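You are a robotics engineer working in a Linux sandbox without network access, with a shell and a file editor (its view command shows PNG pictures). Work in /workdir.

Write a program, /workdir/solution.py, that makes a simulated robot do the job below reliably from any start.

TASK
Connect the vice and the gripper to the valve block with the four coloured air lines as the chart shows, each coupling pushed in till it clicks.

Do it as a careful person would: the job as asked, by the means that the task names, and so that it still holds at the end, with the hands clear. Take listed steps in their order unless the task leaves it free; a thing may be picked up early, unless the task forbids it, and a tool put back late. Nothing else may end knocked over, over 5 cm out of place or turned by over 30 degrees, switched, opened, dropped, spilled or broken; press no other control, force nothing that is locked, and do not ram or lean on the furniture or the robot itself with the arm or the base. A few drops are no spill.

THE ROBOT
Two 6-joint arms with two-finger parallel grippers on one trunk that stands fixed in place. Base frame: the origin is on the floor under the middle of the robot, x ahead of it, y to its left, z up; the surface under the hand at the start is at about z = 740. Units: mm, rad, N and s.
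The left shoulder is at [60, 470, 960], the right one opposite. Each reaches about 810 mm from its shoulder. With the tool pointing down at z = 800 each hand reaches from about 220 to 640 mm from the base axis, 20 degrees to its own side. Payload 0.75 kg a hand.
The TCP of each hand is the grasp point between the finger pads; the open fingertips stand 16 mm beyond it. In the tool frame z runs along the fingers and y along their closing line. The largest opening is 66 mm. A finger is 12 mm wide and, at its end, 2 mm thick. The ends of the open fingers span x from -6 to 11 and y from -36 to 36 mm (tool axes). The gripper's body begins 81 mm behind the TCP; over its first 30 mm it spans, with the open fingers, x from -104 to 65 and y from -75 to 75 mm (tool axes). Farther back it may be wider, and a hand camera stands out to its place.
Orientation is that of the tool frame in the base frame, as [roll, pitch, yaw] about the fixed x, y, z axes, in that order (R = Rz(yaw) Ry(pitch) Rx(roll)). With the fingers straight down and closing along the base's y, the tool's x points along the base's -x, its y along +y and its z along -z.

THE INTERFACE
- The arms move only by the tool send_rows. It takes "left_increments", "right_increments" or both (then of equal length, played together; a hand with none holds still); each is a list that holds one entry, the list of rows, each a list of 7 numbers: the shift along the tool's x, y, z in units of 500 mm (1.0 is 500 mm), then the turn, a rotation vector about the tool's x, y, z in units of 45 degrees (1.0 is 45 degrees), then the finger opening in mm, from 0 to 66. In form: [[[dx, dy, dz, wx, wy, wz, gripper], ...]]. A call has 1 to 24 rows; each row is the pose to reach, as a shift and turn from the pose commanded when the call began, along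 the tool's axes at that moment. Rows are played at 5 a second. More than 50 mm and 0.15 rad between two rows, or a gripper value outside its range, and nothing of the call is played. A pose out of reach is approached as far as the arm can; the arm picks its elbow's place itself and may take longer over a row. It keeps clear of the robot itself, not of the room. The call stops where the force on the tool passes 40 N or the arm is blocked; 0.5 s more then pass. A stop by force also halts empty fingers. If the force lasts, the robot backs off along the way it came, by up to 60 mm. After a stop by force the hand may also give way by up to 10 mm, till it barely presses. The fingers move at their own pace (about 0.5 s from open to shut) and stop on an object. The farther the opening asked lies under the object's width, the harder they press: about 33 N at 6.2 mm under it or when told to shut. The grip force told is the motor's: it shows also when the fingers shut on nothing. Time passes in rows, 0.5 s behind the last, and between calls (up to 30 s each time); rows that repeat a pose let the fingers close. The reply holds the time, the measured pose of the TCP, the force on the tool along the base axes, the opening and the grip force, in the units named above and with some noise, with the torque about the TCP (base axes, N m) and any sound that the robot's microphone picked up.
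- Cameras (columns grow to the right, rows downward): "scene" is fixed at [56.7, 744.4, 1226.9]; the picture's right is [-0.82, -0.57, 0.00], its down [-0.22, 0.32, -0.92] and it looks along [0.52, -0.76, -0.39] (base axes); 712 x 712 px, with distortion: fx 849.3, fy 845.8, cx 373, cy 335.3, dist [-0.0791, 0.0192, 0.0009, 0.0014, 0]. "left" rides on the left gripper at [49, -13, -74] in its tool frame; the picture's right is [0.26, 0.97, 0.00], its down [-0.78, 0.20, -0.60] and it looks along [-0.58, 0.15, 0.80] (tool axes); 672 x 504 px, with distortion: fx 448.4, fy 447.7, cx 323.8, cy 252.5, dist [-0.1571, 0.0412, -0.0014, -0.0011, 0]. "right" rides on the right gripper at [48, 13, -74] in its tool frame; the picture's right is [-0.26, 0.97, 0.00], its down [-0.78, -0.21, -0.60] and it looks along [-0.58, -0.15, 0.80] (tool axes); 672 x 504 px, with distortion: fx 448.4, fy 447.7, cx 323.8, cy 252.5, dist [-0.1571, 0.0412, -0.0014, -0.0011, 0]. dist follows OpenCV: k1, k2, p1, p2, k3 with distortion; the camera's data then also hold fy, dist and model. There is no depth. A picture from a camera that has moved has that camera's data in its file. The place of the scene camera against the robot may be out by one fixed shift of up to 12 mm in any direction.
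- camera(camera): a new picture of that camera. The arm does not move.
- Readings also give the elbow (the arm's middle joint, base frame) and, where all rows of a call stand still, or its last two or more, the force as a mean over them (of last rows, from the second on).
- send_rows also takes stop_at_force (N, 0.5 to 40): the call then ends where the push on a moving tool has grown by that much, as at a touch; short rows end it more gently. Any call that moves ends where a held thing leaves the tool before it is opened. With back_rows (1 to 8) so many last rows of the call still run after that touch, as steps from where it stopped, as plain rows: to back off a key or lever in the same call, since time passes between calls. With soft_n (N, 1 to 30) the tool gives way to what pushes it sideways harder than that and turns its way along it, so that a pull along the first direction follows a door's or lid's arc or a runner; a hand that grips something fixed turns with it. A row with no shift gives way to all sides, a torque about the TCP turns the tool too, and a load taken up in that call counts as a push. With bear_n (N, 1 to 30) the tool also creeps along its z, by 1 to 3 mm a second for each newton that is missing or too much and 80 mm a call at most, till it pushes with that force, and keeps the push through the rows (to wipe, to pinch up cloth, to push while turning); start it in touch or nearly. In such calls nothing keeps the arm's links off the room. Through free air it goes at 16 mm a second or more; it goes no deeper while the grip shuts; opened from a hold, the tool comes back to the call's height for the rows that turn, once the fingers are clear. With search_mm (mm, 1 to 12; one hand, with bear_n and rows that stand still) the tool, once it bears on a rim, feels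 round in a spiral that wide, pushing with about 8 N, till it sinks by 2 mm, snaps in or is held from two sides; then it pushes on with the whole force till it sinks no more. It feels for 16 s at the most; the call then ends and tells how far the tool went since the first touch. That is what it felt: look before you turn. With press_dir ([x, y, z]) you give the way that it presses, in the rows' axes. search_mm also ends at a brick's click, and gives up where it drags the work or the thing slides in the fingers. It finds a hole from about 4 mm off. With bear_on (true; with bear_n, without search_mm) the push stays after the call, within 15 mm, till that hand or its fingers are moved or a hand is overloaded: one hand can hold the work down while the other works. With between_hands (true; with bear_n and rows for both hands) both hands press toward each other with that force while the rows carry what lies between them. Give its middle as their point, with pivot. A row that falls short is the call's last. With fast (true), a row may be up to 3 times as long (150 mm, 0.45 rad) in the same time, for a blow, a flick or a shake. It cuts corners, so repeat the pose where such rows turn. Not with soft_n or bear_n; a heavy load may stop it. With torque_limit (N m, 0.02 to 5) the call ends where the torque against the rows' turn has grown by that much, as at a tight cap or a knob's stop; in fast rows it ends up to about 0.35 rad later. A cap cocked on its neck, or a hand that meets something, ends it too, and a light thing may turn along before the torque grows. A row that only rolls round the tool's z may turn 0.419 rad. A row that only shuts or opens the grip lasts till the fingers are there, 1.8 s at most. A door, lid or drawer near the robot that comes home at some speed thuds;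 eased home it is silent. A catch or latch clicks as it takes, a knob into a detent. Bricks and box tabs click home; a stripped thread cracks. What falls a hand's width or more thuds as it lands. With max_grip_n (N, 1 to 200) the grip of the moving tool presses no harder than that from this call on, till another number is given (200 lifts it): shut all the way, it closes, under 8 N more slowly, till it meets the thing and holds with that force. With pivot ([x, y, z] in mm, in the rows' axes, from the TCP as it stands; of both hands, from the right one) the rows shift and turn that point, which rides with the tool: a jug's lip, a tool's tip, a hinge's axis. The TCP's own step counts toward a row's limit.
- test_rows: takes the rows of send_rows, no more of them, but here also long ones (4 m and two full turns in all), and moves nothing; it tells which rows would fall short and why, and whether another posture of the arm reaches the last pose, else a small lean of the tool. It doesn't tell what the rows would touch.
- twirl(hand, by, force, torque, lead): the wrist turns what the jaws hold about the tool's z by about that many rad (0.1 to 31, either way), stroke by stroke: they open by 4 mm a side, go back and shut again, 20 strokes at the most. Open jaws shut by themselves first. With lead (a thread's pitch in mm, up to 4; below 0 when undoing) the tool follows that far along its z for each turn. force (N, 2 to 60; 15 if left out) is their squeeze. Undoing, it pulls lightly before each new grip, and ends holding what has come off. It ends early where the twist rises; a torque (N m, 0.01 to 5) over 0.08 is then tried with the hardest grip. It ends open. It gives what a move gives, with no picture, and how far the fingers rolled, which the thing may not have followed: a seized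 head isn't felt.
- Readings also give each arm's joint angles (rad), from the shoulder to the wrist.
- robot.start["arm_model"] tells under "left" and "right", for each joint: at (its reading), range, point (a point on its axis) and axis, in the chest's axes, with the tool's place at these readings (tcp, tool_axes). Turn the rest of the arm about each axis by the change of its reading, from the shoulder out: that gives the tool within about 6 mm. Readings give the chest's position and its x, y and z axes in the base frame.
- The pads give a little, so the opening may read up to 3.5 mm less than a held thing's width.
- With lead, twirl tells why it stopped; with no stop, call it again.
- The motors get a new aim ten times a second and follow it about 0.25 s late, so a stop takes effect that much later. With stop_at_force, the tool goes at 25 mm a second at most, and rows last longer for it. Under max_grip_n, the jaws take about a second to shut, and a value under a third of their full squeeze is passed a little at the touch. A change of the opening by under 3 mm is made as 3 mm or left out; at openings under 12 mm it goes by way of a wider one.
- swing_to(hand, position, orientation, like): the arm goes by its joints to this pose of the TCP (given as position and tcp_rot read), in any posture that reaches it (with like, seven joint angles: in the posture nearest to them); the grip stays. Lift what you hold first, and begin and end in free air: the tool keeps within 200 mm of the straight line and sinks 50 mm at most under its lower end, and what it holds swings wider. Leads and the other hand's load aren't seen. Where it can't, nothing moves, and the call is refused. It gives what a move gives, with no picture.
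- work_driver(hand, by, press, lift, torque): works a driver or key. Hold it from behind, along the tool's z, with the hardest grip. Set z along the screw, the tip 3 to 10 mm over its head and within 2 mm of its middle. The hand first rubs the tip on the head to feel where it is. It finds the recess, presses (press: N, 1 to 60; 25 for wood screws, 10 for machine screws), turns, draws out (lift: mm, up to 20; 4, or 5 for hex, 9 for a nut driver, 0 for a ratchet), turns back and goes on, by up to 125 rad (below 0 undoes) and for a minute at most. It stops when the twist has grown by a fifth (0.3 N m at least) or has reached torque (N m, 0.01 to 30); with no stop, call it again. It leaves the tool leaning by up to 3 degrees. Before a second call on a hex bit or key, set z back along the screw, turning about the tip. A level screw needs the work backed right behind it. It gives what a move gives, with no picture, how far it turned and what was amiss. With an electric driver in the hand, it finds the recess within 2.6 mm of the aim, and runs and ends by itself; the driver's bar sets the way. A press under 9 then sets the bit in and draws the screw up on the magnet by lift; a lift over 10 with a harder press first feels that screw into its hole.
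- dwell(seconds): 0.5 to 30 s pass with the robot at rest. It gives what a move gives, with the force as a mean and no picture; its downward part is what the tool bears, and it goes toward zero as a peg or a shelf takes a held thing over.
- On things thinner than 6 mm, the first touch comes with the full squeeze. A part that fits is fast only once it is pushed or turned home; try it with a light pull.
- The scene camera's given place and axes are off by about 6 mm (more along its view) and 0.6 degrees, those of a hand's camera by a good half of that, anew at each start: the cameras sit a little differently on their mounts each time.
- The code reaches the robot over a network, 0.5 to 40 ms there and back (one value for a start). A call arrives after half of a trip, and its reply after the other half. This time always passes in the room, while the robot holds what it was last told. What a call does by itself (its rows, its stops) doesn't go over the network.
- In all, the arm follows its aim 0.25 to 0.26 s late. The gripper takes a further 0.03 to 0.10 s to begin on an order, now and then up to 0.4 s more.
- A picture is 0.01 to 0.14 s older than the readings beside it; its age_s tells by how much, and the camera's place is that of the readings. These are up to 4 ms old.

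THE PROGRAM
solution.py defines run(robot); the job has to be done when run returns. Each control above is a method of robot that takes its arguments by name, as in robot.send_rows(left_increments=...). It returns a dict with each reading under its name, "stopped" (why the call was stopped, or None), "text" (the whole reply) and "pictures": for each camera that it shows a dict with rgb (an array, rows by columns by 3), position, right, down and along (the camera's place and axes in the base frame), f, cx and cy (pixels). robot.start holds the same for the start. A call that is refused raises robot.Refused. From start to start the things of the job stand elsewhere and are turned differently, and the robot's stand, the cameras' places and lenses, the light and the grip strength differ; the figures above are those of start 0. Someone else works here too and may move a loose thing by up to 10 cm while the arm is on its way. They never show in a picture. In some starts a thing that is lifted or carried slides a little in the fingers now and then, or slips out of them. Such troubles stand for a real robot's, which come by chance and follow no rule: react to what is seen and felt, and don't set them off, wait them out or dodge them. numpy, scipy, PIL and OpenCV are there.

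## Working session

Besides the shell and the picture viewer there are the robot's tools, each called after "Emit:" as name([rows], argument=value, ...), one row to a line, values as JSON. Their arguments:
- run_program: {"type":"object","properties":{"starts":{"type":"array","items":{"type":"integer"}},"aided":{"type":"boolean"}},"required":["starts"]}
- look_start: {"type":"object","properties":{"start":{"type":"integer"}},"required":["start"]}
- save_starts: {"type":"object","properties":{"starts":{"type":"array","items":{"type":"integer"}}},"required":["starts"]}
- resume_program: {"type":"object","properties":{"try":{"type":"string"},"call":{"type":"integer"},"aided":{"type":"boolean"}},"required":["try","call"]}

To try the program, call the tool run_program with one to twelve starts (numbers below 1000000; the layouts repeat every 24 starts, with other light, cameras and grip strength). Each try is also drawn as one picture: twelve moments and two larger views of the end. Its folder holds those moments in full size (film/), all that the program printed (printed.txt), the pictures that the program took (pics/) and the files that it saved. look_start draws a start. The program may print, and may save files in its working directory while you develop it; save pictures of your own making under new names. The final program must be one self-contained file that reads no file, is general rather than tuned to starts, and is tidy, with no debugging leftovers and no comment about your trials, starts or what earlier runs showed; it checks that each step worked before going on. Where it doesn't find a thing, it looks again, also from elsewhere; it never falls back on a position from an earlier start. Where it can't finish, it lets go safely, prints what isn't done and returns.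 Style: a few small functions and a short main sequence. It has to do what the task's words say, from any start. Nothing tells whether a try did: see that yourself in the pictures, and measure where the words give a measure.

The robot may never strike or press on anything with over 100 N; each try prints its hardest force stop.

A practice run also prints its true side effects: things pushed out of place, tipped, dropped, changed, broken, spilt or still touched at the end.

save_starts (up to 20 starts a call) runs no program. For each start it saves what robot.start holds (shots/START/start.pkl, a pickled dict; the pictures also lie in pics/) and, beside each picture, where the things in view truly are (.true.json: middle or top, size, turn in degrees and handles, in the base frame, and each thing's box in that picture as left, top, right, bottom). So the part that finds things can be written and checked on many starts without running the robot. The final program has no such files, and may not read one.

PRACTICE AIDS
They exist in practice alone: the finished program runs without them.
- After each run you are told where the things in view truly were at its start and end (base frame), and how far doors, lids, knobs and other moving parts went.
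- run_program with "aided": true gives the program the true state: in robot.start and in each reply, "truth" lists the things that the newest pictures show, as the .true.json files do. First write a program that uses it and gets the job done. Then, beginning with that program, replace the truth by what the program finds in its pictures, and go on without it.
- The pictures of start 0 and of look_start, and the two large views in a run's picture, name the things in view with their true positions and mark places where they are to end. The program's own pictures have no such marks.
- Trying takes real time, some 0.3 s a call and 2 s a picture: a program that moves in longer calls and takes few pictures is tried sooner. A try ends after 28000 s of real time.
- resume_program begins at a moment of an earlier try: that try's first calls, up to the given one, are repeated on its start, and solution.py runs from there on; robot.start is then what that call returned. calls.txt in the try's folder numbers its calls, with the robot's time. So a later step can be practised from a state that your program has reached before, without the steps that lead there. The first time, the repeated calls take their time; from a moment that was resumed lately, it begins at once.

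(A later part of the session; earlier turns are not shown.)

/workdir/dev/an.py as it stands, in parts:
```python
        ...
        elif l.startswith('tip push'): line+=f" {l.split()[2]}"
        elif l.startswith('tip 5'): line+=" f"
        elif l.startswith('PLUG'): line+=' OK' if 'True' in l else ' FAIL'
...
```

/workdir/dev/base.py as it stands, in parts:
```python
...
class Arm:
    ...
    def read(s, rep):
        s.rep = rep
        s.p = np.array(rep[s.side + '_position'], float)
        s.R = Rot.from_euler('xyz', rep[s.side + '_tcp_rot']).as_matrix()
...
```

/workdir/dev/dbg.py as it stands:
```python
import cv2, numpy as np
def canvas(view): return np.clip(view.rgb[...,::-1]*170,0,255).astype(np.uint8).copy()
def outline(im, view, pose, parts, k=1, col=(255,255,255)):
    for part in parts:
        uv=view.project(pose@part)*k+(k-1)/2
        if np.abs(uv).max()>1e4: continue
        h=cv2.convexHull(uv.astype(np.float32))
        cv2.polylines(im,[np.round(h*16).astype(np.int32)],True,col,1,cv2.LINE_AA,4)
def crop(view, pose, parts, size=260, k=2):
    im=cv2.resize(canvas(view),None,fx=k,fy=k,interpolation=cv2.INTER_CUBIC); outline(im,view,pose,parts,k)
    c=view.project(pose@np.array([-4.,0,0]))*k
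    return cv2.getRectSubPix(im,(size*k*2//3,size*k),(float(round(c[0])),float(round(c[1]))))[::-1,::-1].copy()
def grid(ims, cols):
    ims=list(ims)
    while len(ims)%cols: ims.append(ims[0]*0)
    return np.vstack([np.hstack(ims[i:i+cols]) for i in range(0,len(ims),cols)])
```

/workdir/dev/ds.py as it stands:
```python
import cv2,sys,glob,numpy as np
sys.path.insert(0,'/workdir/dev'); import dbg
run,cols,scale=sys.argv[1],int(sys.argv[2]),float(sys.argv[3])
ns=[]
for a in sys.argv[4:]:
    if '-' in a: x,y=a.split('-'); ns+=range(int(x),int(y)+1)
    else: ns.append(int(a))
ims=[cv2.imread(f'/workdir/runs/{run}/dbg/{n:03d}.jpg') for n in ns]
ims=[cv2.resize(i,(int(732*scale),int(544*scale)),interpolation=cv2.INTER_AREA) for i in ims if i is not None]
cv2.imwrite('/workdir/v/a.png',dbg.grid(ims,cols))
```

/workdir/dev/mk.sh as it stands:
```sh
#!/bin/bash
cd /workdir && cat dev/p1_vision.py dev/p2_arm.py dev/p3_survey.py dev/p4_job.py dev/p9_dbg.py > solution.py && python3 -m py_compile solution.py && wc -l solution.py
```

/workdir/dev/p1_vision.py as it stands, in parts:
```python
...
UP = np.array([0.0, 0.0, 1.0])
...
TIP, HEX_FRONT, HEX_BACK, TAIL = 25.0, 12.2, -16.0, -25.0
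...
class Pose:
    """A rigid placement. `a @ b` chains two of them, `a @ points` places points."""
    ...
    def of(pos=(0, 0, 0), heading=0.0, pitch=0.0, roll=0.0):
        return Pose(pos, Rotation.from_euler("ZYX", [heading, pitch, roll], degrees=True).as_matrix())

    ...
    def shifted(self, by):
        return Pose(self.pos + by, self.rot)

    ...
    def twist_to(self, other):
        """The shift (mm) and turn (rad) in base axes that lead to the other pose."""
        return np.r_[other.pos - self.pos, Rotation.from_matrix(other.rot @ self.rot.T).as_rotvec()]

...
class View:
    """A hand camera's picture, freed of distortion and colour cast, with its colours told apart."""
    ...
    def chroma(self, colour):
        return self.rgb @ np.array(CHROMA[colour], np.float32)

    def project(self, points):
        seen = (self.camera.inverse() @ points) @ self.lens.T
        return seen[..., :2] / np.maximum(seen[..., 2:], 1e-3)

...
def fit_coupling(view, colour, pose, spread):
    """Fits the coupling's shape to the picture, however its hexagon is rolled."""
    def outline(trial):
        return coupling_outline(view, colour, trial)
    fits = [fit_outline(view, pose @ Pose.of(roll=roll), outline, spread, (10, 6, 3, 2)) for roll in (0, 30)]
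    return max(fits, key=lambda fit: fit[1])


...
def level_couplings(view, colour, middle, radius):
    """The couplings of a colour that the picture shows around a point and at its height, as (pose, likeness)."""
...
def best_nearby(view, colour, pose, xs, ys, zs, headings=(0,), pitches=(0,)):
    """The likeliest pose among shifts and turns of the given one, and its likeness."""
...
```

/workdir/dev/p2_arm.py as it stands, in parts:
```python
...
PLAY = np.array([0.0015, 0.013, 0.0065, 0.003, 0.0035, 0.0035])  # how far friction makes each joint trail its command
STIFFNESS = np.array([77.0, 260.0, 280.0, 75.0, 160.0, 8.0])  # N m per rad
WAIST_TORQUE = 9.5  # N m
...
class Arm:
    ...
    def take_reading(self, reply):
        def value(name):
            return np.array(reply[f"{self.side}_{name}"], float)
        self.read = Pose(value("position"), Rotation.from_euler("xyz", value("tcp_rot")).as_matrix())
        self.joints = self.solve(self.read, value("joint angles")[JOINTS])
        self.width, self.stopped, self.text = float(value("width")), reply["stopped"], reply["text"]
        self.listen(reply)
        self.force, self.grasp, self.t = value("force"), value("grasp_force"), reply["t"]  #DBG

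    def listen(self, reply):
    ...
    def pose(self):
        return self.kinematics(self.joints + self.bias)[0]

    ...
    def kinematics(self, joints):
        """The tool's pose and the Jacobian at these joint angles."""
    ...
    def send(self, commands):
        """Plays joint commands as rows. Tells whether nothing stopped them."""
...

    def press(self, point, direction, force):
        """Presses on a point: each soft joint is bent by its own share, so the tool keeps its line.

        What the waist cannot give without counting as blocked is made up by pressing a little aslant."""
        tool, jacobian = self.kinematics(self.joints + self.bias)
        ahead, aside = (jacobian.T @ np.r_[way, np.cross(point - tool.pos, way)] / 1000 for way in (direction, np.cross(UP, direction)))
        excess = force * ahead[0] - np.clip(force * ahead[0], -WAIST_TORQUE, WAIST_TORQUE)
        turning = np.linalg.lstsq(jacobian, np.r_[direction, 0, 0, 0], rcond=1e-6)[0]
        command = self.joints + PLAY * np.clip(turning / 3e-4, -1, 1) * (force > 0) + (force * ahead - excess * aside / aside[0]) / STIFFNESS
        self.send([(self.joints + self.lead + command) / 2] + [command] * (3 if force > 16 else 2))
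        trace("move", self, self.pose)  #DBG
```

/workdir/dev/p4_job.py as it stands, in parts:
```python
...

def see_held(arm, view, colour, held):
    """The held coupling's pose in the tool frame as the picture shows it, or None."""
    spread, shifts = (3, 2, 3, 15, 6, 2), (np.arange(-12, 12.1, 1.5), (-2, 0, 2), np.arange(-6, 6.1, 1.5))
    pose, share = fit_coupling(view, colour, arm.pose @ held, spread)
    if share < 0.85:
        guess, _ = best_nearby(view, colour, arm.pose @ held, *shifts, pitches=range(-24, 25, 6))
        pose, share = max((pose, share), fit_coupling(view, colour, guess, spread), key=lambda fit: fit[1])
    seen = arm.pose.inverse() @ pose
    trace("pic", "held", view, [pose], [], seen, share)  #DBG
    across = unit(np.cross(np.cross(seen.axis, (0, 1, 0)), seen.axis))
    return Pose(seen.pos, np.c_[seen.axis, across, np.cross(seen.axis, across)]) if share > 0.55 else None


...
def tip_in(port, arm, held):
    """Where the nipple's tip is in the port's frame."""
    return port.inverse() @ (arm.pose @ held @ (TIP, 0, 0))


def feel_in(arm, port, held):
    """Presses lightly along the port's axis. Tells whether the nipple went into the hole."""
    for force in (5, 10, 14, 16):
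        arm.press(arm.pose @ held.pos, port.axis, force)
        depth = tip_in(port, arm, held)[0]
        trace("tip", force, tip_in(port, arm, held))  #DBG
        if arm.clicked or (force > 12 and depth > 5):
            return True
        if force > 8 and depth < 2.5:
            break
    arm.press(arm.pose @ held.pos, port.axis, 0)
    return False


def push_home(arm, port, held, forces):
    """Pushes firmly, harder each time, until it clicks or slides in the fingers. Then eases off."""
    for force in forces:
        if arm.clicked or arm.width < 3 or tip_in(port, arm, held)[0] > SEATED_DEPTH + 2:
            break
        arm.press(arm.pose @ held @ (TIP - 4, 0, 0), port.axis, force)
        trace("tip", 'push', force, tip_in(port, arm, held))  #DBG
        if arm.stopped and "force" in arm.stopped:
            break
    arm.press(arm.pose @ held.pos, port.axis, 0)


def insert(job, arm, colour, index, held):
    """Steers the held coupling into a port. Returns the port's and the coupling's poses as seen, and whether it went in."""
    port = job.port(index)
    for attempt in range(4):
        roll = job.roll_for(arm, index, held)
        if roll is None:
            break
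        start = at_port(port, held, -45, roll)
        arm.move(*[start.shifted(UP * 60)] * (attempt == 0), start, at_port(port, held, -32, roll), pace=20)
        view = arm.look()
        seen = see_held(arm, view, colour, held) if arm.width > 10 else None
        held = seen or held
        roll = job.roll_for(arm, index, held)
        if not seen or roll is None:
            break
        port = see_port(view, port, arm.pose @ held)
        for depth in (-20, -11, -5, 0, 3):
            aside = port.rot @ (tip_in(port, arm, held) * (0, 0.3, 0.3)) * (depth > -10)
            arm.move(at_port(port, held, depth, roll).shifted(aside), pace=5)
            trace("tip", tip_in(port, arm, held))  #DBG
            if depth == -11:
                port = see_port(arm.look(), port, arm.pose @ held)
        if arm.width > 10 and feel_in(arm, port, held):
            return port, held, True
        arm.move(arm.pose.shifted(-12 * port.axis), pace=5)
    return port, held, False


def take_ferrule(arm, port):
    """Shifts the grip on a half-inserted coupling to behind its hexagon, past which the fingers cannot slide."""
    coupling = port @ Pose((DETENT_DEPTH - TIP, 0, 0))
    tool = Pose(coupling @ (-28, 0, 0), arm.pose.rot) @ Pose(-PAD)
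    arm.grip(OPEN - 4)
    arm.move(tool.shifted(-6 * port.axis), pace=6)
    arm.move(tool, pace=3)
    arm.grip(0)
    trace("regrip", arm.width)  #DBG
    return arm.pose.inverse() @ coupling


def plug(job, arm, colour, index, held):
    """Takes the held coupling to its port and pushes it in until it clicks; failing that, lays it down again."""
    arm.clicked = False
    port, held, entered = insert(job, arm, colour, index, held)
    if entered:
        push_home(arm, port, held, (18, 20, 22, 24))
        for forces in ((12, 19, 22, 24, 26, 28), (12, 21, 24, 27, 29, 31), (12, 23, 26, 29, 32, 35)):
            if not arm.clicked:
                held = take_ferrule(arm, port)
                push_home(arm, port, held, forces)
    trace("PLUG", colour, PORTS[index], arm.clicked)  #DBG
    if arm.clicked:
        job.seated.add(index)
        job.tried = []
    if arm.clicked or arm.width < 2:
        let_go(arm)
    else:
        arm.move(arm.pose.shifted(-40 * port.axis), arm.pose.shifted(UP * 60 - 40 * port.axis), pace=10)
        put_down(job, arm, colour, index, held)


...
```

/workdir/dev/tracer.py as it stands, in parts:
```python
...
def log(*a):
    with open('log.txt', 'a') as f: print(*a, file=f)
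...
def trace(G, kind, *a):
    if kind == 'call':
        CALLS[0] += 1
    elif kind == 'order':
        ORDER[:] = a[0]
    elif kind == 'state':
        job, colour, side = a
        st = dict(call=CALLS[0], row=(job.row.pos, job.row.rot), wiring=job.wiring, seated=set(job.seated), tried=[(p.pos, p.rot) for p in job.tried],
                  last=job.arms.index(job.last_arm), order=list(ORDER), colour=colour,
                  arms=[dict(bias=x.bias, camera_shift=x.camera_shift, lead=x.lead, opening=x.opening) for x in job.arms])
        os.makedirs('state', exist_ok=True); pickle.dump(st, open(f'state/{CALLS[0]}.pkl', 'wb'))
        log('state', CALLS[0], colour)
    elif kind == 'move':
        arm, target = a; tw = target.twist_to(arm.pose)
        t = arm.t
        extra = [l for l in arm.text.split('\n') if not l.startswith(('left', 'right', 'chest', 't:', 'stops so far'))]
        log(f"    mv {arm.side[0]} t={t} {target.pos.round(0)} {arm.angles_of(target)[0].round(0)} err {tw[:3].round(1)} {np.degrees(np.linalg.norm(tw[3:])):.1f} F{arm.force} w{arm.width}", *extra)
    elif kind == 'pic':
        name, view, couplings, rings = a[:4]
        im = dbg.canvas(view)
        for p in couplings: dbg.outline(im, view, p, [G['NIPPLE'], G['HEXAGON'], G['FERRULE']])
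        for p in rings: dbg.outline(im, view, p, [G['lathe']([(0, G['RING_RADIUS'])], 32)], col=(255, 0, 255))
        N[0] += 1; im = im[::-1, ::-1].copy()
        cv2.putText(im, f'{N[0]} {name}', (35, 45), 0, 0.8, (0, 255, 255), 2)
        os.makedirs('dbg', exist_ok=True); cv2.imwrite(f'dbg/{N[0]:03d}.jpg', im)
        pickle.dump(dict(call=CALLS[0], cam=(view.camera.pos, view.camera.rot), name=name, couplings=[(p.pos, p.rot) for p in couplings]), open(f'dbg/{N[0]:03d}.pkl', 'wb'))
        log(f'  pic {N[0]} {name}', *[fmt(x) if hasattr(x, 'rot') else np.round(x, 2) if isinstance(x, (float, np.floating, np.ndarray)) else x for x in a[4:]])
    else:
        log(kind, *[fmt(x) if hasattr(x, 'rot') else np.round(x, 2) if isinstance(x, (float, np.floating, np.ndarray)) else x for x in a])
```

```bash
cd /workdir; python3 - <<'EOF'
p='dev/p2_arm.py'; s=open(p).read()
a=s.index("    def press(self"); 
s=s[:a]+'''    def press(self, point, direction, force, pose=None):
        """Presses on a point, from the given pose or as it stands: each soft joint is bent by its own share of the force.

        What the waist cannot give without counting as blocked is made up by pressing a little aslant."""
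        tool, jacobian = self.kinematics(self.joints + self.bias)
        ahead, aside = (jacobian.T @ np.r_[way, np.cross(point - tool.pos, way)] / 1000 for way in (direction, np.cross(UP, direction)))
        excess = force * ahead[0] - np.clip(force * ahead[0], -WAIST_TORQUE, WAIST_TORQUE)
        shift, onward = (np.linalg.lstsq(jacobian, twist, rcond=1e-6)[0] for twist in (tool.twist_to(pose or tool), np.r_[direction, 0, 0, 0]))
        play = PLAY * np.clip((shift + onward) / 3e-4, -1, 1) * (force > 0)
        command = self.joints + shift + play + (force * ahead - excess * aside / aside[0]) / STIFFNESS
        self.send([(self.joints + self.lead + command) / 2] + [command] * (3 if pose else 2))
        trace("move", self, self.pose)  #DBG
'''
s=s.replace('''reply["t"]  #DBG''','''reply["t"]  #DBG
        self.truth = reply.get("truth")  #DBG''')
open(p,'w').write(s)

p='dev/p4_job.py'; s=open(p).read()
a=s.index("def push_home("); b=s.index("def insert(")
s=s[:a]+'''def push_home(arm, port, held, more):
    """Pushes firmly and rocks the coupling a little about its nipple, until it clicks or slides in the fingers. Then eases off."""
    start, nipple = arm.pose, arm.pose @ held @ (TIP - 4, 0, 0)
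    for force, pitch, heading in ROCKING:
        if arm.clicked or arm.width < 3 or (arm.pose.pos - start.pos) @ port.axis > 8:
            break
        pivot = arm.pose @ held @ (TIP - 4, 0, 0)
        rocked = Pose.of(nipple + port.axis * ((pivot - nipple) @ port.axis), heading, pitch) @ start.shifted(-nipple)
        arm.press(pivot, port.axis, force + more, rocked)
        trace("tip", 'push', f"{force + more}/{pitch}/{heading}", tip_in(port, arm, held))  #DBG
        trace("truth", arm, port)  #DBG
    arm.press(arm.pose @ held.pos, port.axis, 0)


'''+s[b:]
s=s.replace('''        trace("tip", force, tip_in(port, arm, held))  #DBG
''','''        trace("tip", force, tip_in(port, arm, held))  #DBG
        trace("truth", arm, port)  #DBG
''')
s=s.replace('''def see_held(''','''# A cocked coupling jams, so it is pushed at several small tilts: force, pitch, heading.
ROCKING = [(16, -2, 0), (17, -4, 0), (18, -2, 1.5), (19, 0, 0), (20, 2, 0), (20, 0, -1.5), (21, -2, 0), (22, -4, 0), (23, -2, 0), (24, 0, 0)]


def see_held(''')
a=s.index("    if entered:\n        push_home"); b=s.index('    trace("PLUG"')
s=s[:a]+'''    if entered:
        push_home(arm, port, held, 0)
        for more in (2, 6):
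            if not arm.clicked:
                held = take_ferrule(arm, port)
                push_home(arm, port, held, more)
'''+s[b:]
s=s.replace("coupling @ (-28, 0, 0)","coupling @ (-26, 0, 0)")
open(p,'w').write(s)

p='dev/tracer.py'; s=open(p).read()
s=s.replace("    elif kind == 'move':","""    elif kind == 'truth':
        arm, port = a
        ts = [t for t in arm.truth or [] if 'coupling' in t['name'] and np.linalg.norm(np.array(t['centre']) - port.pos + (17, 0, 0)) < 16]
        if ts: log('truth', ts[0]['centre'], ts[0]['tilt'])
    elif kind == 'move':""")
open(p,'w').write(s)
p='dev/an.py'; s=open(p).read()
s=s.replace("        elif l.startswith('tip 5')","        elif l.startswith('truth'): line+=f\"({l.split()[1][2:4]},{l.split()[-1]})\"\n        elif l.startswith('tip 5')")
open(p,'w').write(s)
EOF
dev/mk.sh
```

```text
1193 solution.py
```

Emit:
run_program(starts=[3,7], aided=true)

```text
start 3: the program ran to its end; ended at 874 s after 498 calls; force stops 1, the hardest at 40 N; side effects: none; picture: runs/026_start3/film.png
truly, at the start (base frame, mm): blue air line middle [456.0, 235.0, 744.0]; blue coupling middle [421.0, 96.0, 747.0], turned 21.0 degrees; blue coupling middle [469.0, 92.0, 747.0], turned 101.0 degrees; yellow air line middle [339.0, -287.0, 744.0]; yellow coupling middle [327.0, -143.0, 747.0], turned 35.0 degrees; yellow coupling middle [375.0, -147.0, 747.0], turned 108.0 degrees; red air line middle [512.0, -230.0, 744.0]; red coupling middle [448.0, -107.0, 747.0], turned 121.0 degrees; red coupling middle [491.0, -84.0, 747.0], turned 111.0 degrees; green air line middle [399.0, 127.0, 744.0]; green coupling middle [383.0, 4.0, 747.0], turned 18.0 degrees; green coupling middle [427.0, -15.0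, 747.0], turned 85.0 degrees
truly, at the end (base frame, mm): blue air line middle [403.0, 58.0, 763.0]; blue coupling middle [533.0, -60.0, 782.0], turned 130.0 degrees; blue coupling middle [533.0, 176.0, 783.0], turned 75.0 degrees; yellow air line middle [424.0, 91.0, 768.0]; yellow coupling middle [530.0, 224.0, 781.0], turned -6.0 degrees; yellow coupling middle [533.0, -20.0, 781.0], turned -86.0 degrees; red air line middle [406.0, -96.0, 765.0]; red coupling middle [533.0, 19.0, 782.0], turned 93.0 degrees; red coupling middle [533.0, -224.0, 782.0], turned -91.0 degrees; green air line middle [412.0, -74.0, 761.0]; green coupling middle [533.0, -176.0, 782.0], turned -97.0 degrees; green coupling middle [533.0, 60.0, 782.0], turned 94.0 degrees
All eight couplings clicked home.

start 7: the program ran to its end; ended at 727 s after 412 calls; force stops 0; side effects: none; picture: runs/026_start7/film.png
truly, at the start (base frame, mm): blue air line middle [418.0, 336.0, 744.0]; blue coupling middle [362.0, 203.0, 747.0], turned 50.0 degrees; blue coupling middle [408.0, 192.0, 747.0], turned 89.0 degrees; yellow air line middle [379.0, -14.0, 744.0]; yellow coupling middle [405.0, 108.0, 747.0], turned 143.0 degrees; yellow coupling middle [453.0, 112.0, 747.0], turned 50.0 degrees; red air line middle [472.0, -154.0, 744.0]; red coupling middle [411.0, -29.0, 747.0], turned 139.0 degrees; red coupling middle [454.0, -9.0, 747.0], turned 98.0 degrees; green air line middle [347.0, 376.0, 744.0]; green coupling middle [266.0, 258.0, 747.0], turned 83.0 degrees; green coupling middle [310.0, 237.0, 747.0], turned 52.0 degrees; air line chart middle [752.0, 13.0, 873.0], turned -78.0 degrees
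truly, at the end (base frame, mm): blue air line middle [353.0, 157.0, 764.0]; blue coupling middle [483.0, 41.0, 782.0], turned 93.0 degrees; blue coupling middle [483.0, 276.0, 782.0], turned 85.0 degrees; yellow air line middle [360.0, 217.0, 764.0]; yellow coupling middle [483.0, 323.0, 782.0], turned 58.0 degrees; yellow coupling middle [483.0, 80.0, 782.0], turned -80.0 degrees; red air line middle [356.0, 6.0, 763.0]; red coupling middle [483.0, 120.0, 782.0], turned -89.0 degrees; red coupling middle [483.0, -124.0, 782.0], turned 40.0 degrees; green air line middle [354.0, 44.0, 760.0]; green coupling middle [483.0, -76.0, 782.0], turned -108.0 degrees; green coupling middle [483.0, 160.0, 782.0], turned 132.0 degrees
All eight couplings clicked home.
```

```bash
cd /workdir; python3 dev/an.py '026_*'
```

```text
===== 026_start3
@35 p15 ygbr H(0.0,r) w5 H(0.0,l) w5 H(0.0,l) w5
@108 p31 r yellow 331,-145,88>vO/None c0.0 w15 put0.68
@123 p34 l yellow 310,182,70>vO/0 c0.0 w15 f(22,87)(23,87)(24,86) 16/-2/0(27,87) 17/-4/0(28,88) 18/-2/1.5(28,86) 19/0/0(28,86) 20/2/0(28,86) 20/0/-1.5(29,90) * 21/-2/0(33,90) OK
@159 p41 l yellow 460,86,-38>C/-24 c0.0 w15 f(24,88)(24,88)(26,87) 16/-2/0(28,89) 17/-4/0(29,90) 18/-2/1.5(29,87) 19/0/0(29,87) 20/2/0(29,86) * 20/0/-1.5(33,90) OK
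@190 p47 l green 330,306,-120>gO/None c0.0 w15 put0.85
@206 p50 l green 445,207,2>A/0 c1.14! w8 put0.28
@224 p53 l green 435,76,-16>A/0 c0.0 w15 f(23,89)(24,89)(27,88) 16/-2/0(28,92) 17/-4/0(28,93) 18/-2/1.5(29,87) 19/0/0(29,86) 20/2/0(29,86) 20/0/-1.5(31,92) * 21/-2/0(33,90) OK
@260 p60 r green 449,-104,-68>gO/0 c0.0 w15 f(22,88)(23,88)(24,87) 16/-2/0(28,88) 17/-4/0(29,89) 18/-2/1.5(29,87) 19/0/0(29,86) 20/2/0(29,86) * 20/0/-1.5(33,89) OK
@295 p67 l blue 424,299,-96>D/None c0.0 w15 put0.72
@310 p70 r blue 435,-98,-40>D/0 c0.0 w15 f(23,89)(24,89)(27,88) 16/-2/0(28,92) 17/-4/0(29,93) 18/-2/1.5(29,91) 19/0/0(29,90) 20/2/0(29,88) * 20/0/-1.5(33,90) OK
@350 p79 l blue 476,208,28>vC/0 c0.36 w15 f(20,86)(20,86)(20,86) 16/-2/0(20,93) 17/-4/0(20,95) 18/-2/1.5(20,90) 19/0/0(20,88) 20/2/0(20,86) 20/0/-1.5(20,92) 21/-2/0(20,94) 22/-4/0(20,98) 23/-2/0(20,87) 24/0/0(20,85) R3 18/-2/0 R3 FAIL put0.35 [F]
@404 p87 l blue 421,213,60>vC/0 c0.0 w15 f(22,88)(24,88)(27,87) 16/-2/0(28,90) 17/-4/0(29,91) 18/-2/1.5(29,87) 19/0/0(29,86) 20/2/0(29,86) * 20/0/-1.5(33,89) OK
@436 p93 r red 468,-299,100>B/24 c0.0 w15 f(22,89)(23,89)(26,86) 16/-2/0(28,89) 17/-4/0(29,90) 18/-2/1.5(29,86) 19/0/0(29,86) 20/2/0(29,85) 20/0/-1.5(29,89) * 21/-2/0(33,89) OK
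@469 p99 r red 491,-219,-20>gC/0 c0.15 w15 f(22,88)(24,87)(27,86) 16/-2/0(28,88) * 17/-4/0(33,89) OK
===== 026_start7
@33 p14 yrgb H(0.0,r) w5 H(0.02,l) w5 H(0.0,l) w5
@106 p30 l yellow 412,107,92>vO/0 c0.0 w15 f(71,87)(73,86)(76,84) 16/-2/0(78,87) 17/-4/0(79,89) 18/-2/1.5(79,86) 19/0/0(79,86) 20/2/0(79,86) * 20/0/-1.5(83,89) OK
@139 p36 l yellow 424,180,-10>C/0 c0.0 w15 f(73,88)(74,88)(77,87) 16/-2/0(78,92) 17/-4/0(79,94) 18/-2/1.5(79,87) 19/0/0(79,86) 20/2/0(79,86) * 20/0/-1.5(83,90) OK
@169 p42 r red 415,-196,100>B/None c0.0 w15 put0.55
@184 p45 r red 426,-129,-12>gC/0 c0.0 w15 f(73,88)(73,88)(76,87) 16/-2/0(78,89) 17/-4/0(79,91) 18/-2/1.5(79,89) 19/0/0(79,87) 20/2/0(79,86) * 20/0/-1.5(83,88) OK
@216 p51 l red 399,67,52>B/0 c0.11 w15 f(73,91)(74,91)(77,89) 16/-2/0(79,92) 17/-4/0(79,93) 18/-2/1.5(79,88) 19/0/0(79,87) 20/2/0(80,87) * 20/0/-1.5(83,90) OK
@248 p57 l green 266,404,-98>gO/None c0.99 w13 put0.84
@264 p60 l green 343,208,50>A/0 c0.15 w15 f(73,89)(74,89)(77,88) 16/-2/0(79,91) 17/-4/0(79,93) 18/-2/1.5(79,89) 19/0/0(79,87) 20/2/0(79,87) * 20/0/-1.5(83,89) OK
@299 p67 r green 376,-36,-52>gO/0 c0.0 w15 f(73,87)(74,87)(74,87) 16/-2/0(78,89) * 17/-4/0(82,91) OK
@330 p74 l blue 406,390,-88>D/0 c1.38! w5 put0.67
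@344 p76 l blue 394,11,-20>D/0 c0.0 w15 f(73,89)(76,89)(78,89) 16/-2/0(79,93) 17/-4/0(79,94) 18/-2/1.5(79,87) 19/0/0(79,87) 20/2/0(79,86) * 20/0/-1.5(83,90) OK
@379 p83 l blue 406,236,40>vC/0 c0.0 w15 f(72,88)(73,87)(76,86) 16/-2/0(78,88) 17/-4/0(79,90) 18/-2/1.5(79,86) 19/0/0(79,86) 20/2/0(79,86) * 20/0/-1.5(83,89) OK
```

```bash
cd /workdir; awk '/^state 350/,/^state 404/' runs/026_start3/log.txt | cut -c1-170 | sed 's/err \[0. 0. 0.\] 0.0//' | sed ':a;N;$!ba;s/\ntip/ tip/g;s/\ntruth/ truth/g' | head -50; python3 dev/ds.py 026_start3 3 0.7 81-86; ls runs/026_start3/film
```

```text
state 350 blue
    mv r t=650.6 [ 362. -251. 1063.] [ 88.   0. -24.] err [-1.9 -1.4  4.3] 1.0 F[8.  7.1 2.7] w66.0
  pic 80 over []
    mv r t=654.5 [ 290. -380. 1010.] [40.  0. -0.] err [-0.8 -0.1  2.3] 0.8 F[5.7 2.7 1.9] w66.0
    mv l t=658.2 [ 364.  249. 1063.] [-88.   0. -24.] err [ 1.  -1.2 -4.7] 1.0 F[-5.4  5.5 -4.3] w66.0
  pic 81 over []
    mv l t=660.7 [ 365.  419. 1063.] [-88.   0. -24.] err [-1.6 -0.5  1.5] 0.6 F[ 6.5 -3.4  3.3] w66.0
  pic 82 over [([476.0, 208.0, 748.0], 28, 0.87)]
WORK left blue [476.2 208.2 747.5] hpr[28.  0.  0.] vice CLOSE 0
    mv l t=667.8 [436. 187. 842.] [28.  0.  8.] err [ 1.5  3.3 -3.4] 0.6 F[ 0.2 -0.6  2.2] w66.0
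  pic 83 lying [472.8 201.8 757.3] hpr[ 26.3   6.3 -11.9] 0.55 [479.7 205.5 746.1] hpr[ 27.   -0.2 -11. ] 0.69
grip 0.36 0.2 True [-6.1 -0.  15.6] hpr[ 180.  -18. -168.] best plug 0.36
    mv l t=671.1 [461. 204. 779.] [ 27. -12.  18.] err [-0.9 -1.   0.2] 0.3 F[-4.4  3.2  2.9] w27.9
  pic 84 lying [480.2 205.7 746.3] hpr[27.1 -0.2  0.1] 0.64
    mv l t=672.3 [466. 204. 767.] [ 27. -12.  18.] err [-0.2 -0.1 -0.1] 0.3 F[-4.8  3.3  3. ] w27.9
    mv l t=673.5 [469. 203. 760.] [ 27. -12.  18.] err [ 0.1 -0.   1.5] 0.2 F[-8.8  4.9  8.8] w28.6
gripped 15.0 33.0
    mv l t=677.2 [461. 204. 849.] [ 27. -12.  18.] err [-1.5  1.4 -7. ] 0.6 F[ 1.9 -0.8 -8.5] w15.0
    mv l t=680.5 [482. 177. 797.] [ -0. -12.  18.] err [-3.3 -8.3  5.1] 0.8 F[-7.9  2.9  3. ] w15.0
  pic 85 held [-8.   0.1 21.5] hpr[-178.7  -14.  -172.1] 0.68
  pic 86 ring [-0.5 -1.2 -0.9] 1.0
    mv l t=682.2 [490. 174. 801.] [ 1.  0. 14.] err [1.2 0.9 0.9] 0.7 F[-8.2  3.9  2.3] w15.0 tip [-18.7   1.2   1.1]
    mv l t=683.4 [499. 174. 801.] [ 1.  0. 14.] err [-1.7 -0.6 -1.2] 0.3 F[-9.2  4.4  0.9] w15.0 tip [-12.7  -0.7  -1.2]
  pic 87 ring [0.  0.6 0.3] 1.0
    mv l t=684.6 [505. 174. 801.] [ 1.  0. 14.] err [-0.4  0.1 -1.6] 0.2 F[-9.6  4.4  1.3] w15.0 tip [-5.4 -0.2 -2.1]
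    mv l t=685.8 [510. 174. 801.] [ 1.  0. 14.] err [-0.1 -0.4 -0.1] 0.3 F[-10.    4.3   1.4] w15.0 tip [-0.2 -0.6 -0.8]
    mv l t=686.7 [513. 174. 801.] [ 1.  0. 14.] err [-1.4  0.8 -0.5] 0.4 F[-10.9   4.2   1.7] w15.0 tip [ 1.5  0.7 -1. ]
    mv l t=687.8 [515. 176. 802.] [ 1. -0. 14.]  F[-14.5   4.9   2.1] w15.0 tip 5 [4.6 1.9 0.3] truth [520.0, 177.0, 787.0] 86
    mv l t=689.0 [515. 176. 802.] [ 1. -0. 14.]  F[-22.1   7.    0.8] w15.0 tip 10 [4.7 1.7 0.2] truth [520.0, 177.0, 787.0] 86
    mv l t=690.1 [516. 176. 802.] [ 1. -0. 14.]  F[-19.    1.5   3. ] w13.3 tip 14 [5.5 1.9 0.8] truth [520.0, 177.0, 786.0] 86
    mv l t=691.5 [517. 176. 798.] [ 2. -1. 15.]  F[-5.8 -9.  -5. ] w13.3 tip push 16/-2/0 [ 6.5  2.2 -2.7] truth [520.0, 177.0, 783.0] 93
    mv l t=692.8 [516. 176. 797.] [ 2. -1. 17.]  F[-8.  -8.9 -4.7] w13.3 tip push 17/-4/0 [ 6.7  2.1 -2.4] truth [520.0, 177.0, 783.0] 95
    mv l t=694.2 [517. 176. 802.] [ 3. -1. 16.]  F[-29.6   6.9   0.8] w13.3 tip push 18/-2/1.5 [6.9 2.5 1.5] truth [520.0, 177.0, 787.0] 90
    mv l t=695.5 [517. 176. 803.] [ 1. -1. 14.]  F[-32.    7.4  -0.6] w13.3 tip push 19/0/0 [6.9 2.2 1.5] truth [520.0, 178.0, 788.0] 88
    mv l t=696.9 [518. 176. 804.] [ 1. -1. 12.]  F[-31.8   7.2   0.2] w13.3 tip push 20/2/0 [6.7 2.3 1.4] truth [520.0, 178.0, 789.0] 86
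    mv l t=698.2 [520. 177. 801.] [ 0. -1. 13.]  F[-8.7 -9.2 -3.6] w13.3 tip push 20/0/-1.5 [ 8.8  2.1 -1. ] truth [520.0, 178.0, 786.0] 92
    mv l t=699.5 [520. 176. 800.] [ 2. -1. 15.]  F[-11.5  -8.1  -4.4] w13.3 tip push 21/-2/0 [ 9.9  2.2 -1. ] truth [520.0, 177.0, 785.0] 94
    mv l t=700.9 [521. 176. 798.] [ 2. -1. 17.]  F[-11.  -10.   -5.8] w13.3 tip push 22/-4/0 [11.9  2.2 -1.4] truth [520.0, 177.0, 784.0] 98
    mv l t=702.2 [523. 177. 803.] [ 1. -1. 16.]  F[-36.4   7.7   0.8] w13.3 tip push 23/-2/0 [13.5  2.5  3. ] truth [520.0, 178.0, 788.0] 87
    mv l t=703.6 [524. 176. 804.] [ 1. -1. 13.]  F[-37.5   8.1   2.4] w13.3 tip push 24/0/0 [13.6  2.3  2.5] truth [520.0, 178.0, 789.0] 85
    mv l t=704.7 [524. 177. 805.] [ 2. -1. 13.]  F[-2.6 -1.6  1.1] w13.3
    mv l t=707.6 [500. 175. 791.] [ 2. -1. 13.] err [6.5 3.2 1.5] 0.8 F[ 9.5 -7.5 -4.1] w24.5
    mv l t=708.8 [506. 175. 791.] [ 2. -1. 13.] err [-0.1  1.1  1.8] 0.1 F[-7.5  5.4  1.9] w24.5
regrip 3.1
    mv l t=711.6 [527. 192. 797.] [ 4. -1. 17.]  F[ 5.5 -7.9 -3.7] w3.4 tip push 18/-2/0 [29.9 20.1  8.8]
    mv l t=712.8 [525. 190. 797.] [ 4. -2. 17.]  F[-3.1  1.1 -0.5] w3.4
    mv l t=715.9 [500. 175. 791.] [ 4. -2. 17.] err [ 2.7  3.1 -1.4] 0.4 F[ 7.2 -5.8 -3. ] w24.1
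    mv l t=717.0 [506. 175. 791.] [ 4. -2. 17.] err [-1.1  0.5 -0.4] 0.5 F[-6.7  4.9  1.9] w24.1
regrip 2.7
    mv l t=719.5 [504. 175. 790.] [ 4. -1. 17.]  F[-3.2  2.  -1.2] w2.7
00_0s.png
01_40s.png
02_69s.png
03_113s.png
04_166s.png
05_213s.png
06_299s.png
07_370s.png
08_512s.png
09_704s.png
10_785s.png
11_874s.png
```

View /workdir/v/a.png

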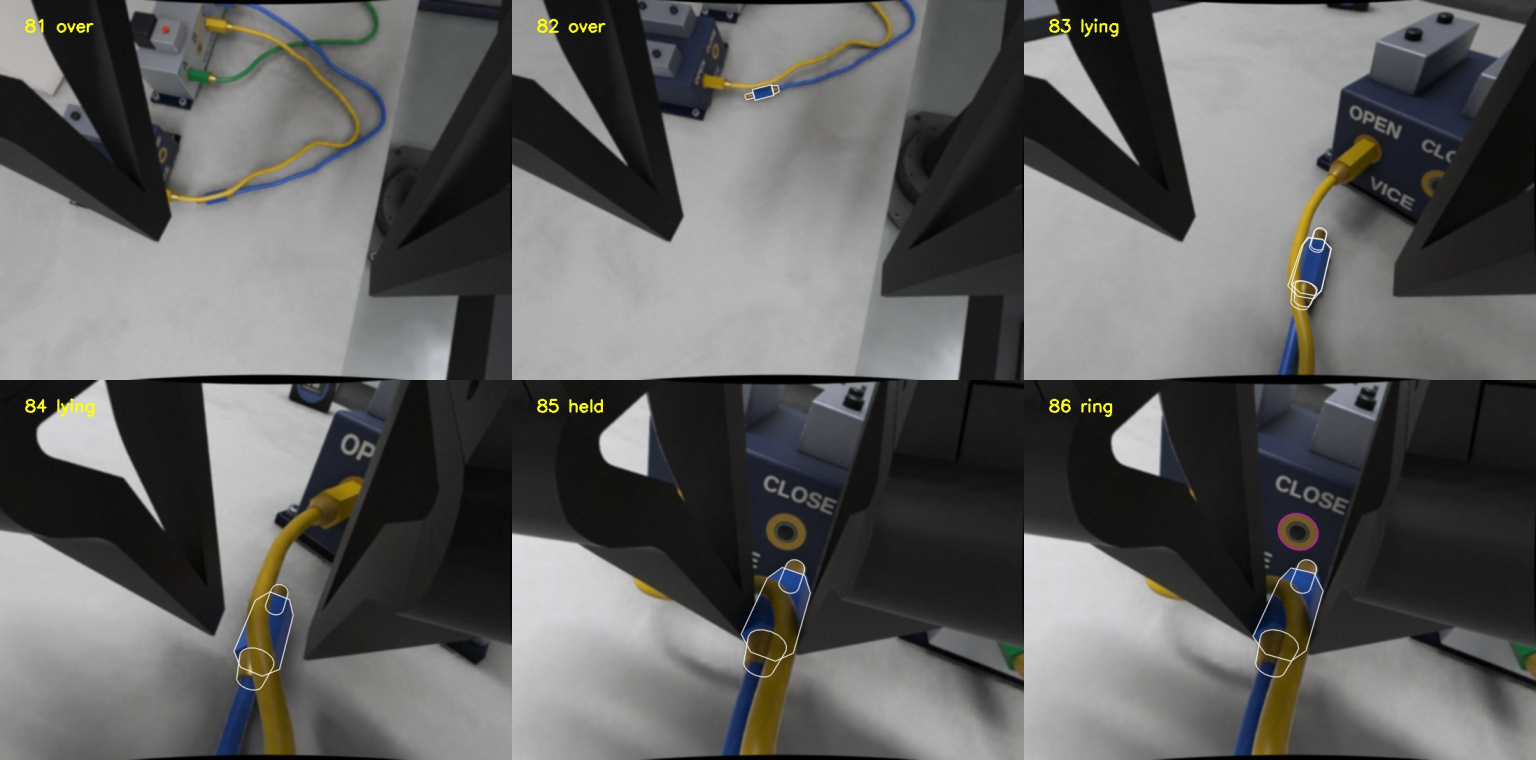

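View /workdir/runs/026_start3/film.png

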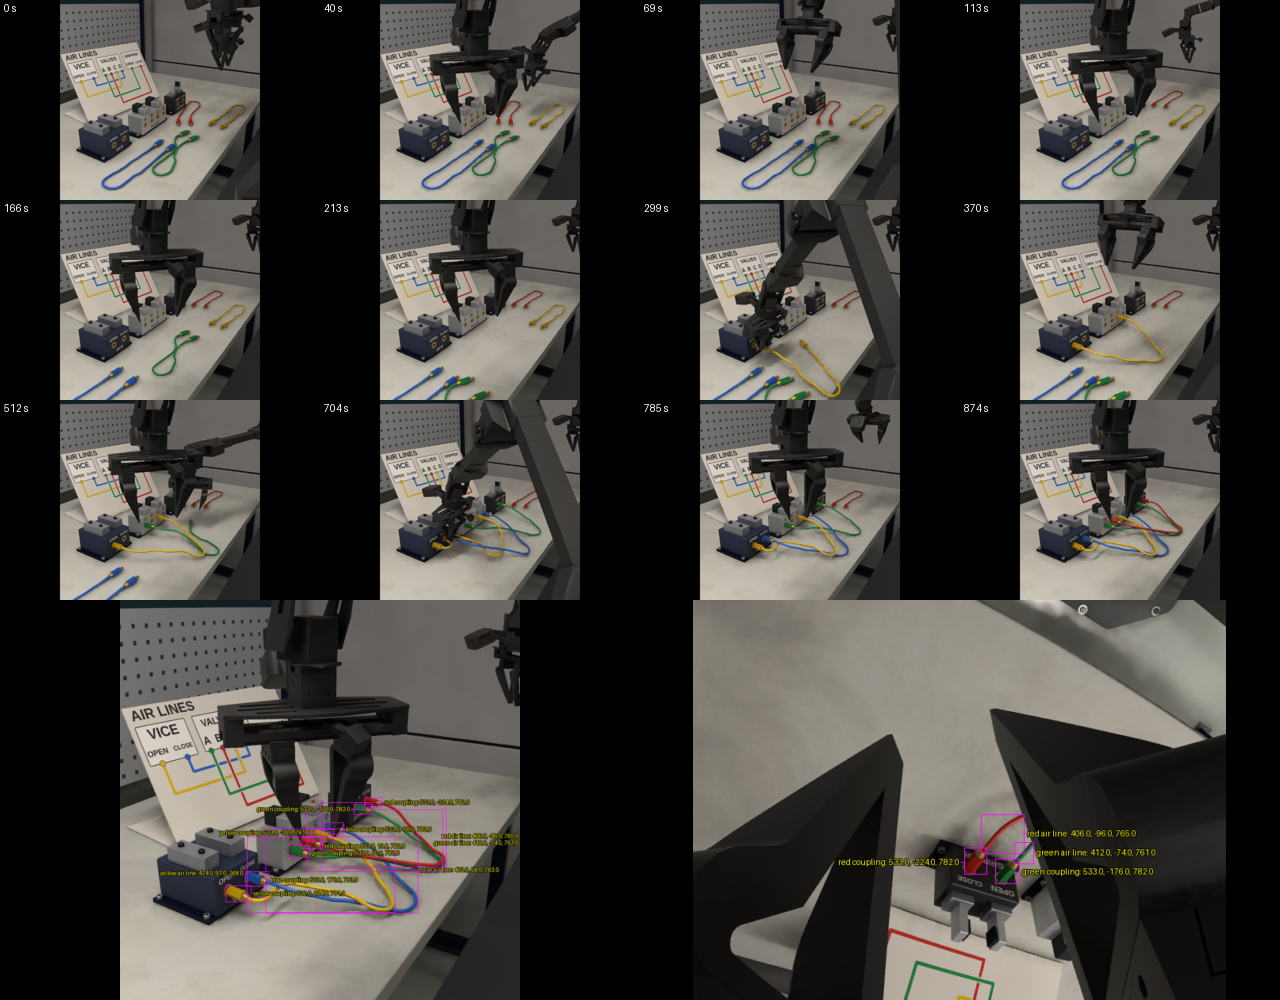

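```bash
cd /workdir; awk '/^state 33/,/^state 103/' runs/022_start4/log.txt | cut -c1-170 | grep -B3 -A1 -E "gripped 0|HAUL" | grep -v "^--"; grep -E "pic (43|55|67) " runs/022_start4/log.txt | cut -c1-200; grep -A3 "^WORK left green .44" runs/016_start0/log.txt | cut -c1-200;  python3 dev/ds.py 022_start4 3 0.7 15 16 25 44 56 67
```

```text
    mv l t=82.7 [ 306.  523. 1063.] [-88.   0. -24.] err [-0.4 -1.2 -0.2] 0.4 F[ 5.9 -0.5  3.6] w66.0
  pic 18 map
ORDER ['yellow', 'red', 'green', 'blue'] {'red': array([ -57.3, -179.4,  -38.5]), 'yellow': array([-180.5, -167. ,  -38.5]), 'green': array([-226. ,  214.8,  -38.5]), 'bl
HAUL 0.18 left [466.3 440.5 760.2] hpr[-129.4   17.6 -167.4] [421.9 629.7 760.2] hpr[-122.5   17.6 -167.4]
    mv l t=91.5 [450. 436. 872.] [ 47. -12.  18.] err [ 0.4  2.9 -4.1] 0.5 F[-4.1  1.   2.5] w28.0
    mv l t=93.8 [458. 439. 781.] [ 47. -12.  18.] err [-0.9 -0.3 -0.1] 0.3 F[-5.   1.1  3.3] w28.0
    mv l t=95.0 [463. 440. 769.] [ 47. -12.  18.] err [0.9 0.8 0.4] 0.5 F[-3.7  0.6  3.3] w28.0
    mv l t=96.1 [466. 440. 761.] [ 47. -12.  18.] err [ 0.8 -0.7  0.1] 0.3 F[-6.9  0.7  3.1] w28.0
gripped 0.0 26.0
    mv l t=100.6 [451. 436. 803.] [ 47. -12.  18.] err [0.7 0.7 0.7] 0.3 F[ 6.2 -0.6 -5.1] w28.0
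HAUL 0.0 right [ 435.1 -215.8  758.6] hpr[-175.1   18.  -180. ] [ 432.1 -429.8  758.6] hpr[-173.1   18.  -180. ]
    mv l t=106.8 [ 290.  380. 1010.] [-40.   0.  -0.] err [-2.1  0.8  0.8] 0.7 F[ 1.6  0.  -3.5] w28.0
    mv l t=144.8 [ 290.  380. 1010.] [-40.   0.  -0.] err [-0.1 -0.1 -0.5] 0.3 F[ 5.5 -1.2  2.5] w66.0
    mv r t=148.5 [ 312. -317. 1063.] [ 88.   0. -24.] err [ 2.2 -1.4 -4.7] 1.0 F[-3.9 -4.6 -3.9] w66.0
  pic 22 map
HAUL 0.57 left [236.1 442.6 758.6] hpr[-47.3  18.  180. ] [320.5 613.6 758.6] hpr[-64.3  18.  180. ]
    mv r t=152.5 [ 290. -380. 1010.] [40.  0. -0.] err [-1.2  1.   4. ] 1.1 F[5.3 2.7 2.7] w66.0
    mv r t=199.9 [ 290. -380. 1010.] [40.  0. -0.] err [-1.6  0.3  2.5] 0.6 F[5.  1.6 3.1] w66.0
    mv l t=203.6 [ 306.  523. 1063.] [-88.   0. -24.] err [-0.8 -1.8 -0.6] 0.2 F[ 5.8 -1.3  2.8] w65.8
  pic 26 map
HAUL 0.77 left [455.9 415.5 760.2] hpr[ -98.1   17.6 -167.4] [422.3 605.3 760.2] hpr[ -93.7   17.6 -167.4]
    mv l t=213.2 [444. 404. 872.] [ 78. -12.  18.] err [-1.6  1.8 -4.3] 1.1 F[-6.4  2.7  0.2] w27.8
    mv l t=215.6 [450. 410. 781.] [ 78. -12.  18.] err [ 1.5  0.2 -0.5] 0.3 F[-5.   1.9  3.2] w27.8
    mv l t=216.8 [454. 413. 769.] [ 78. -12.  18.] err [1.6 0.3 0.7] 0.3 F[-5.2  1.6  2.2] w27.8
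    mv l t=217.9 [456. 415. 761.] [ 78. -12.  18.] err [ 0.4 -0.5  1.3] 0.3 F[-4.1  1.1  3.6] w27.8
gripped 0.0 26.0
    mv l t=223.0 [444. 403. 804.] [ 78. -12.  18.] err [-0.4 -0.5 -0.4] 0.4 F[ 6.1 -1.5 -4.6] w28.0
  pic 43 lying [ 385.2 -192.   751.2] hpr[90.7  1.7 13.9] 0.92 [ 385.7 -187.1  744.2] hpr[91.  -1.7  4.6] 1.0
  pic 55 lying [390.4  73.9 747.3] hpr[44.4 -1.1  0.5] 1.0 [388.8  71.9 751. ] hpr[44.6  1.  -6.3] 0.99
  pic 67 over [([390.0, -43.0, 748.0], 10, 0.98)]
WORK left green [444.5 208.5 747.5] hpr[36.  0.  0.] valve A 0
    mv l t=467.1 [408. 182. 842.] [36.  0.  8.] err [3.8 2.6 0.6] 0.9 F[ 1.1 -1.7  3.1] w66.0
  pic 59 lying [444.1 206.5 764.4] hpr[-138.7   -1.8   23.1] 0.37 [439.6 201.9 775.2] hpr[-139.6   -5.1   32.1] 0.33
    mv l t=470.2 [406. 181. 887.] [36.  0.  9.] err [-1.7  0.1 -1.3] 0.3 F[ 0.2  0.5 -4.9] w28.1
--
WORK left green [445.9 208.4 747.5] hpr[36.  0.  0.] valve A 0
    mv l t=502.3 [410. 182. 842.] [36.  0.  8.] err [3.4 1.2 1.6] 0.6 F[ 1.5 -2.   3.4] w66.0
  pic 64 lying [443.4 206.3 764.9] hpr[-138.6   -1.8   21.8] 0.38 [449.7 210.9 746.7] hpr[-142.4   -4.7   24.1] 0.35
    mv l t=505.4 [407. 179. 887.] [36.  0.  9.] err [-2.1  0.3 -1.1] 0.2 F[ 0.5 -0.3 -4.6] w28.1
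```

View /workdir/v/a.png

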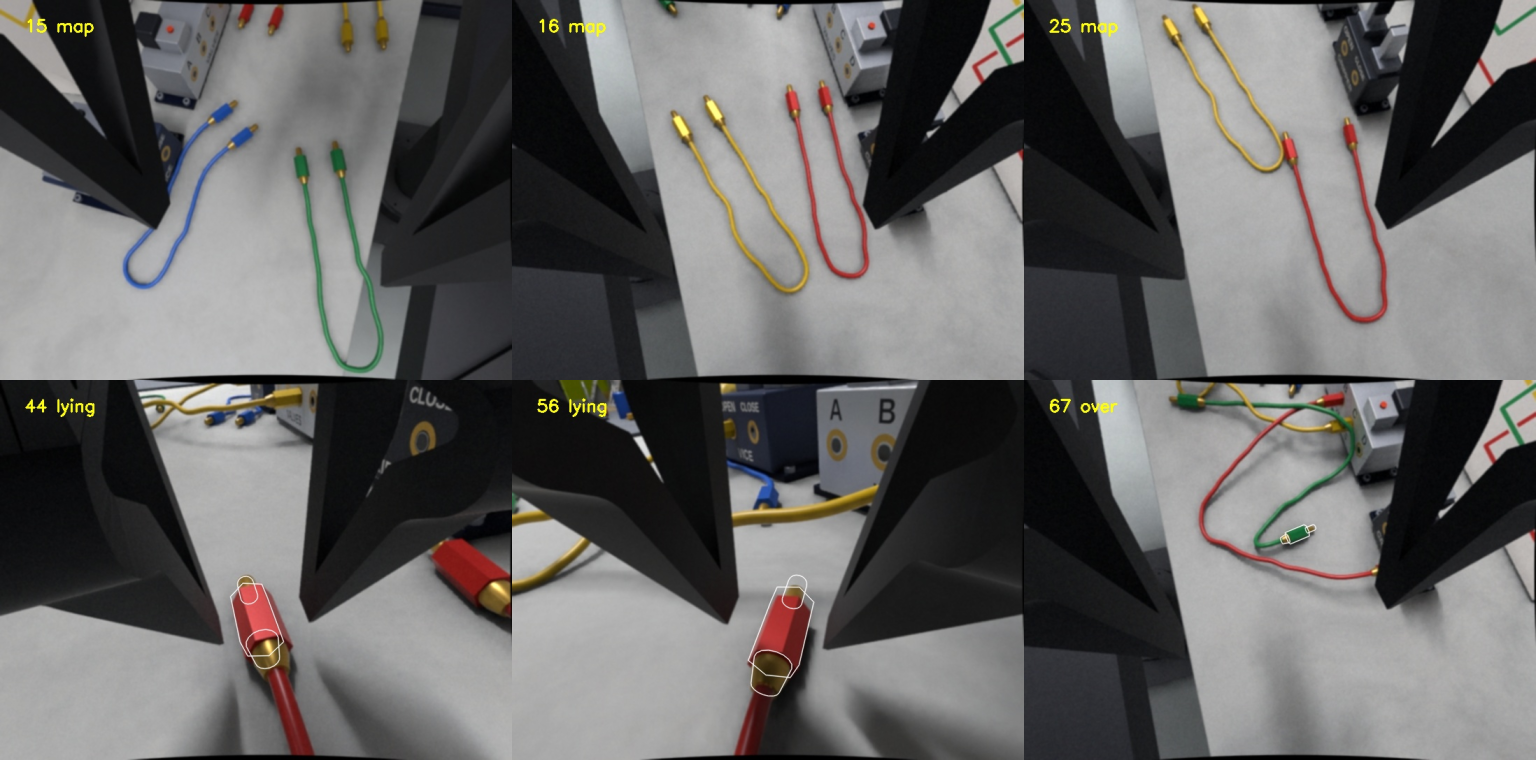

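```bash
cd /workdir; cat > dev/off.py <<'EOF'
import sys,pickle,json,numpy as np,cv2
sys.path.insert(0,'/workdir/dev')
G={}
src=''.join(open(f'/workdir/dev/{p}.py').read() for p in ('p1_vision','p2_arm','p3_survey','p4_job'))+'\ndef trace(*a): pass\n'
exec(src,G); globals().update(G)
import dbg
from PIL import Image
np.set_printoptions(suppress=True,precision=2,linewidth=200)
def load(run,n):
    import glob
    d=pickle.load(open(f'/workdir/runs/{run}/dbg/{n:03d}.pkl','rb'))
    fs=[f for f in glob.glob(f"/workdir/runs/{run}/pics/{d['call']:03d}_*.png") if 'scene' not in f]
    pic=json.load(open(fs[0][:-4]+'.json')); pic['rgb']=np.array(Image.open(fs[0]).convert('RGB'))
    v=View(pic); v.camera=Pose(*d['cam'])
    return v,[Pose(*c) for c in d['couplings']]
def show(p): return f"{p.pos.round(1)} {Rotation.from_matrix(p.rot).as_euler('ZYX',degrees=True).round(1)}"
EOF
cat > /tmp/t.py <<'EOF'
exec(open('/workdir/dev/off.py').read())
ims=[]
for run,n,col,g in (('022_start4',44,'red',Pose.of((385.7,-187.1,744.2),91)),('022_start4',56,'red',Pose.of((390.4,73.9,747.3),44.4)),('016_start0',59,'green',Pose.of((444.5,208.5,747.5),36))):
    v,c=load(run,n)
    b,s=best_nearby(v,col,g,np.arange(-6,7,2),np.arange(-4.5,5,1.5),(-4,0,4),(-6,0,6),(-14,0,14))
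    print(show(b),s,[ (show(p),round(q,2)) for p,q in (fit_coupling(v,col,x,(3,3,4,10,6,4)) for x in (b,g))])
    print([(show(p),round(s,2)) for p,s in level_couplings(v,col,g.pos,60)])
    px=v.project(g.pos).astype(int); print(v.hue[px[1],px[0]],v.sat[px[1],px[0]],v.val[px[1],px[0]])
    x0,y0=max(px[0]-130,0),max(px[1]-130,0)
    im=dbg.canvas(v)[y0:y0+260,x0:x0+260]
    lay=[cv2.cvtColor((np.clip(l[y0:y0+260,x0:x0+260],0,1)*255).astype(np.uint8),cv2.COLOR_GRAY2BGR) for l in (v.paint[col],v.gold,v.chroma(col))]
    ims.append(np.hstack([im]+lay)[::-1,::-1])
cv2.imwrite('/workdir/v/a.png',np.vstack(ims))
EOF
python3 /tmp/t.py; grep -E "pic (44|56) " runs/022_start4/log.txt
```

```text
  pic 44 lying [ 385.4 -176.5  739.7] hpr[89.5  2.2 17.1] 0.5
  pic 56 lying [390.1  70.7 753.9] hpr[43.3 -4.9 -4.2] 0.54Traceback (most recent call last):
  File "/tmp/t.py", line 4, in <module>
    v,c=load(run,n)
        ~~~~^^^^^^^
  File "<string>", line 13, in load
IndexError: list index out of range
```

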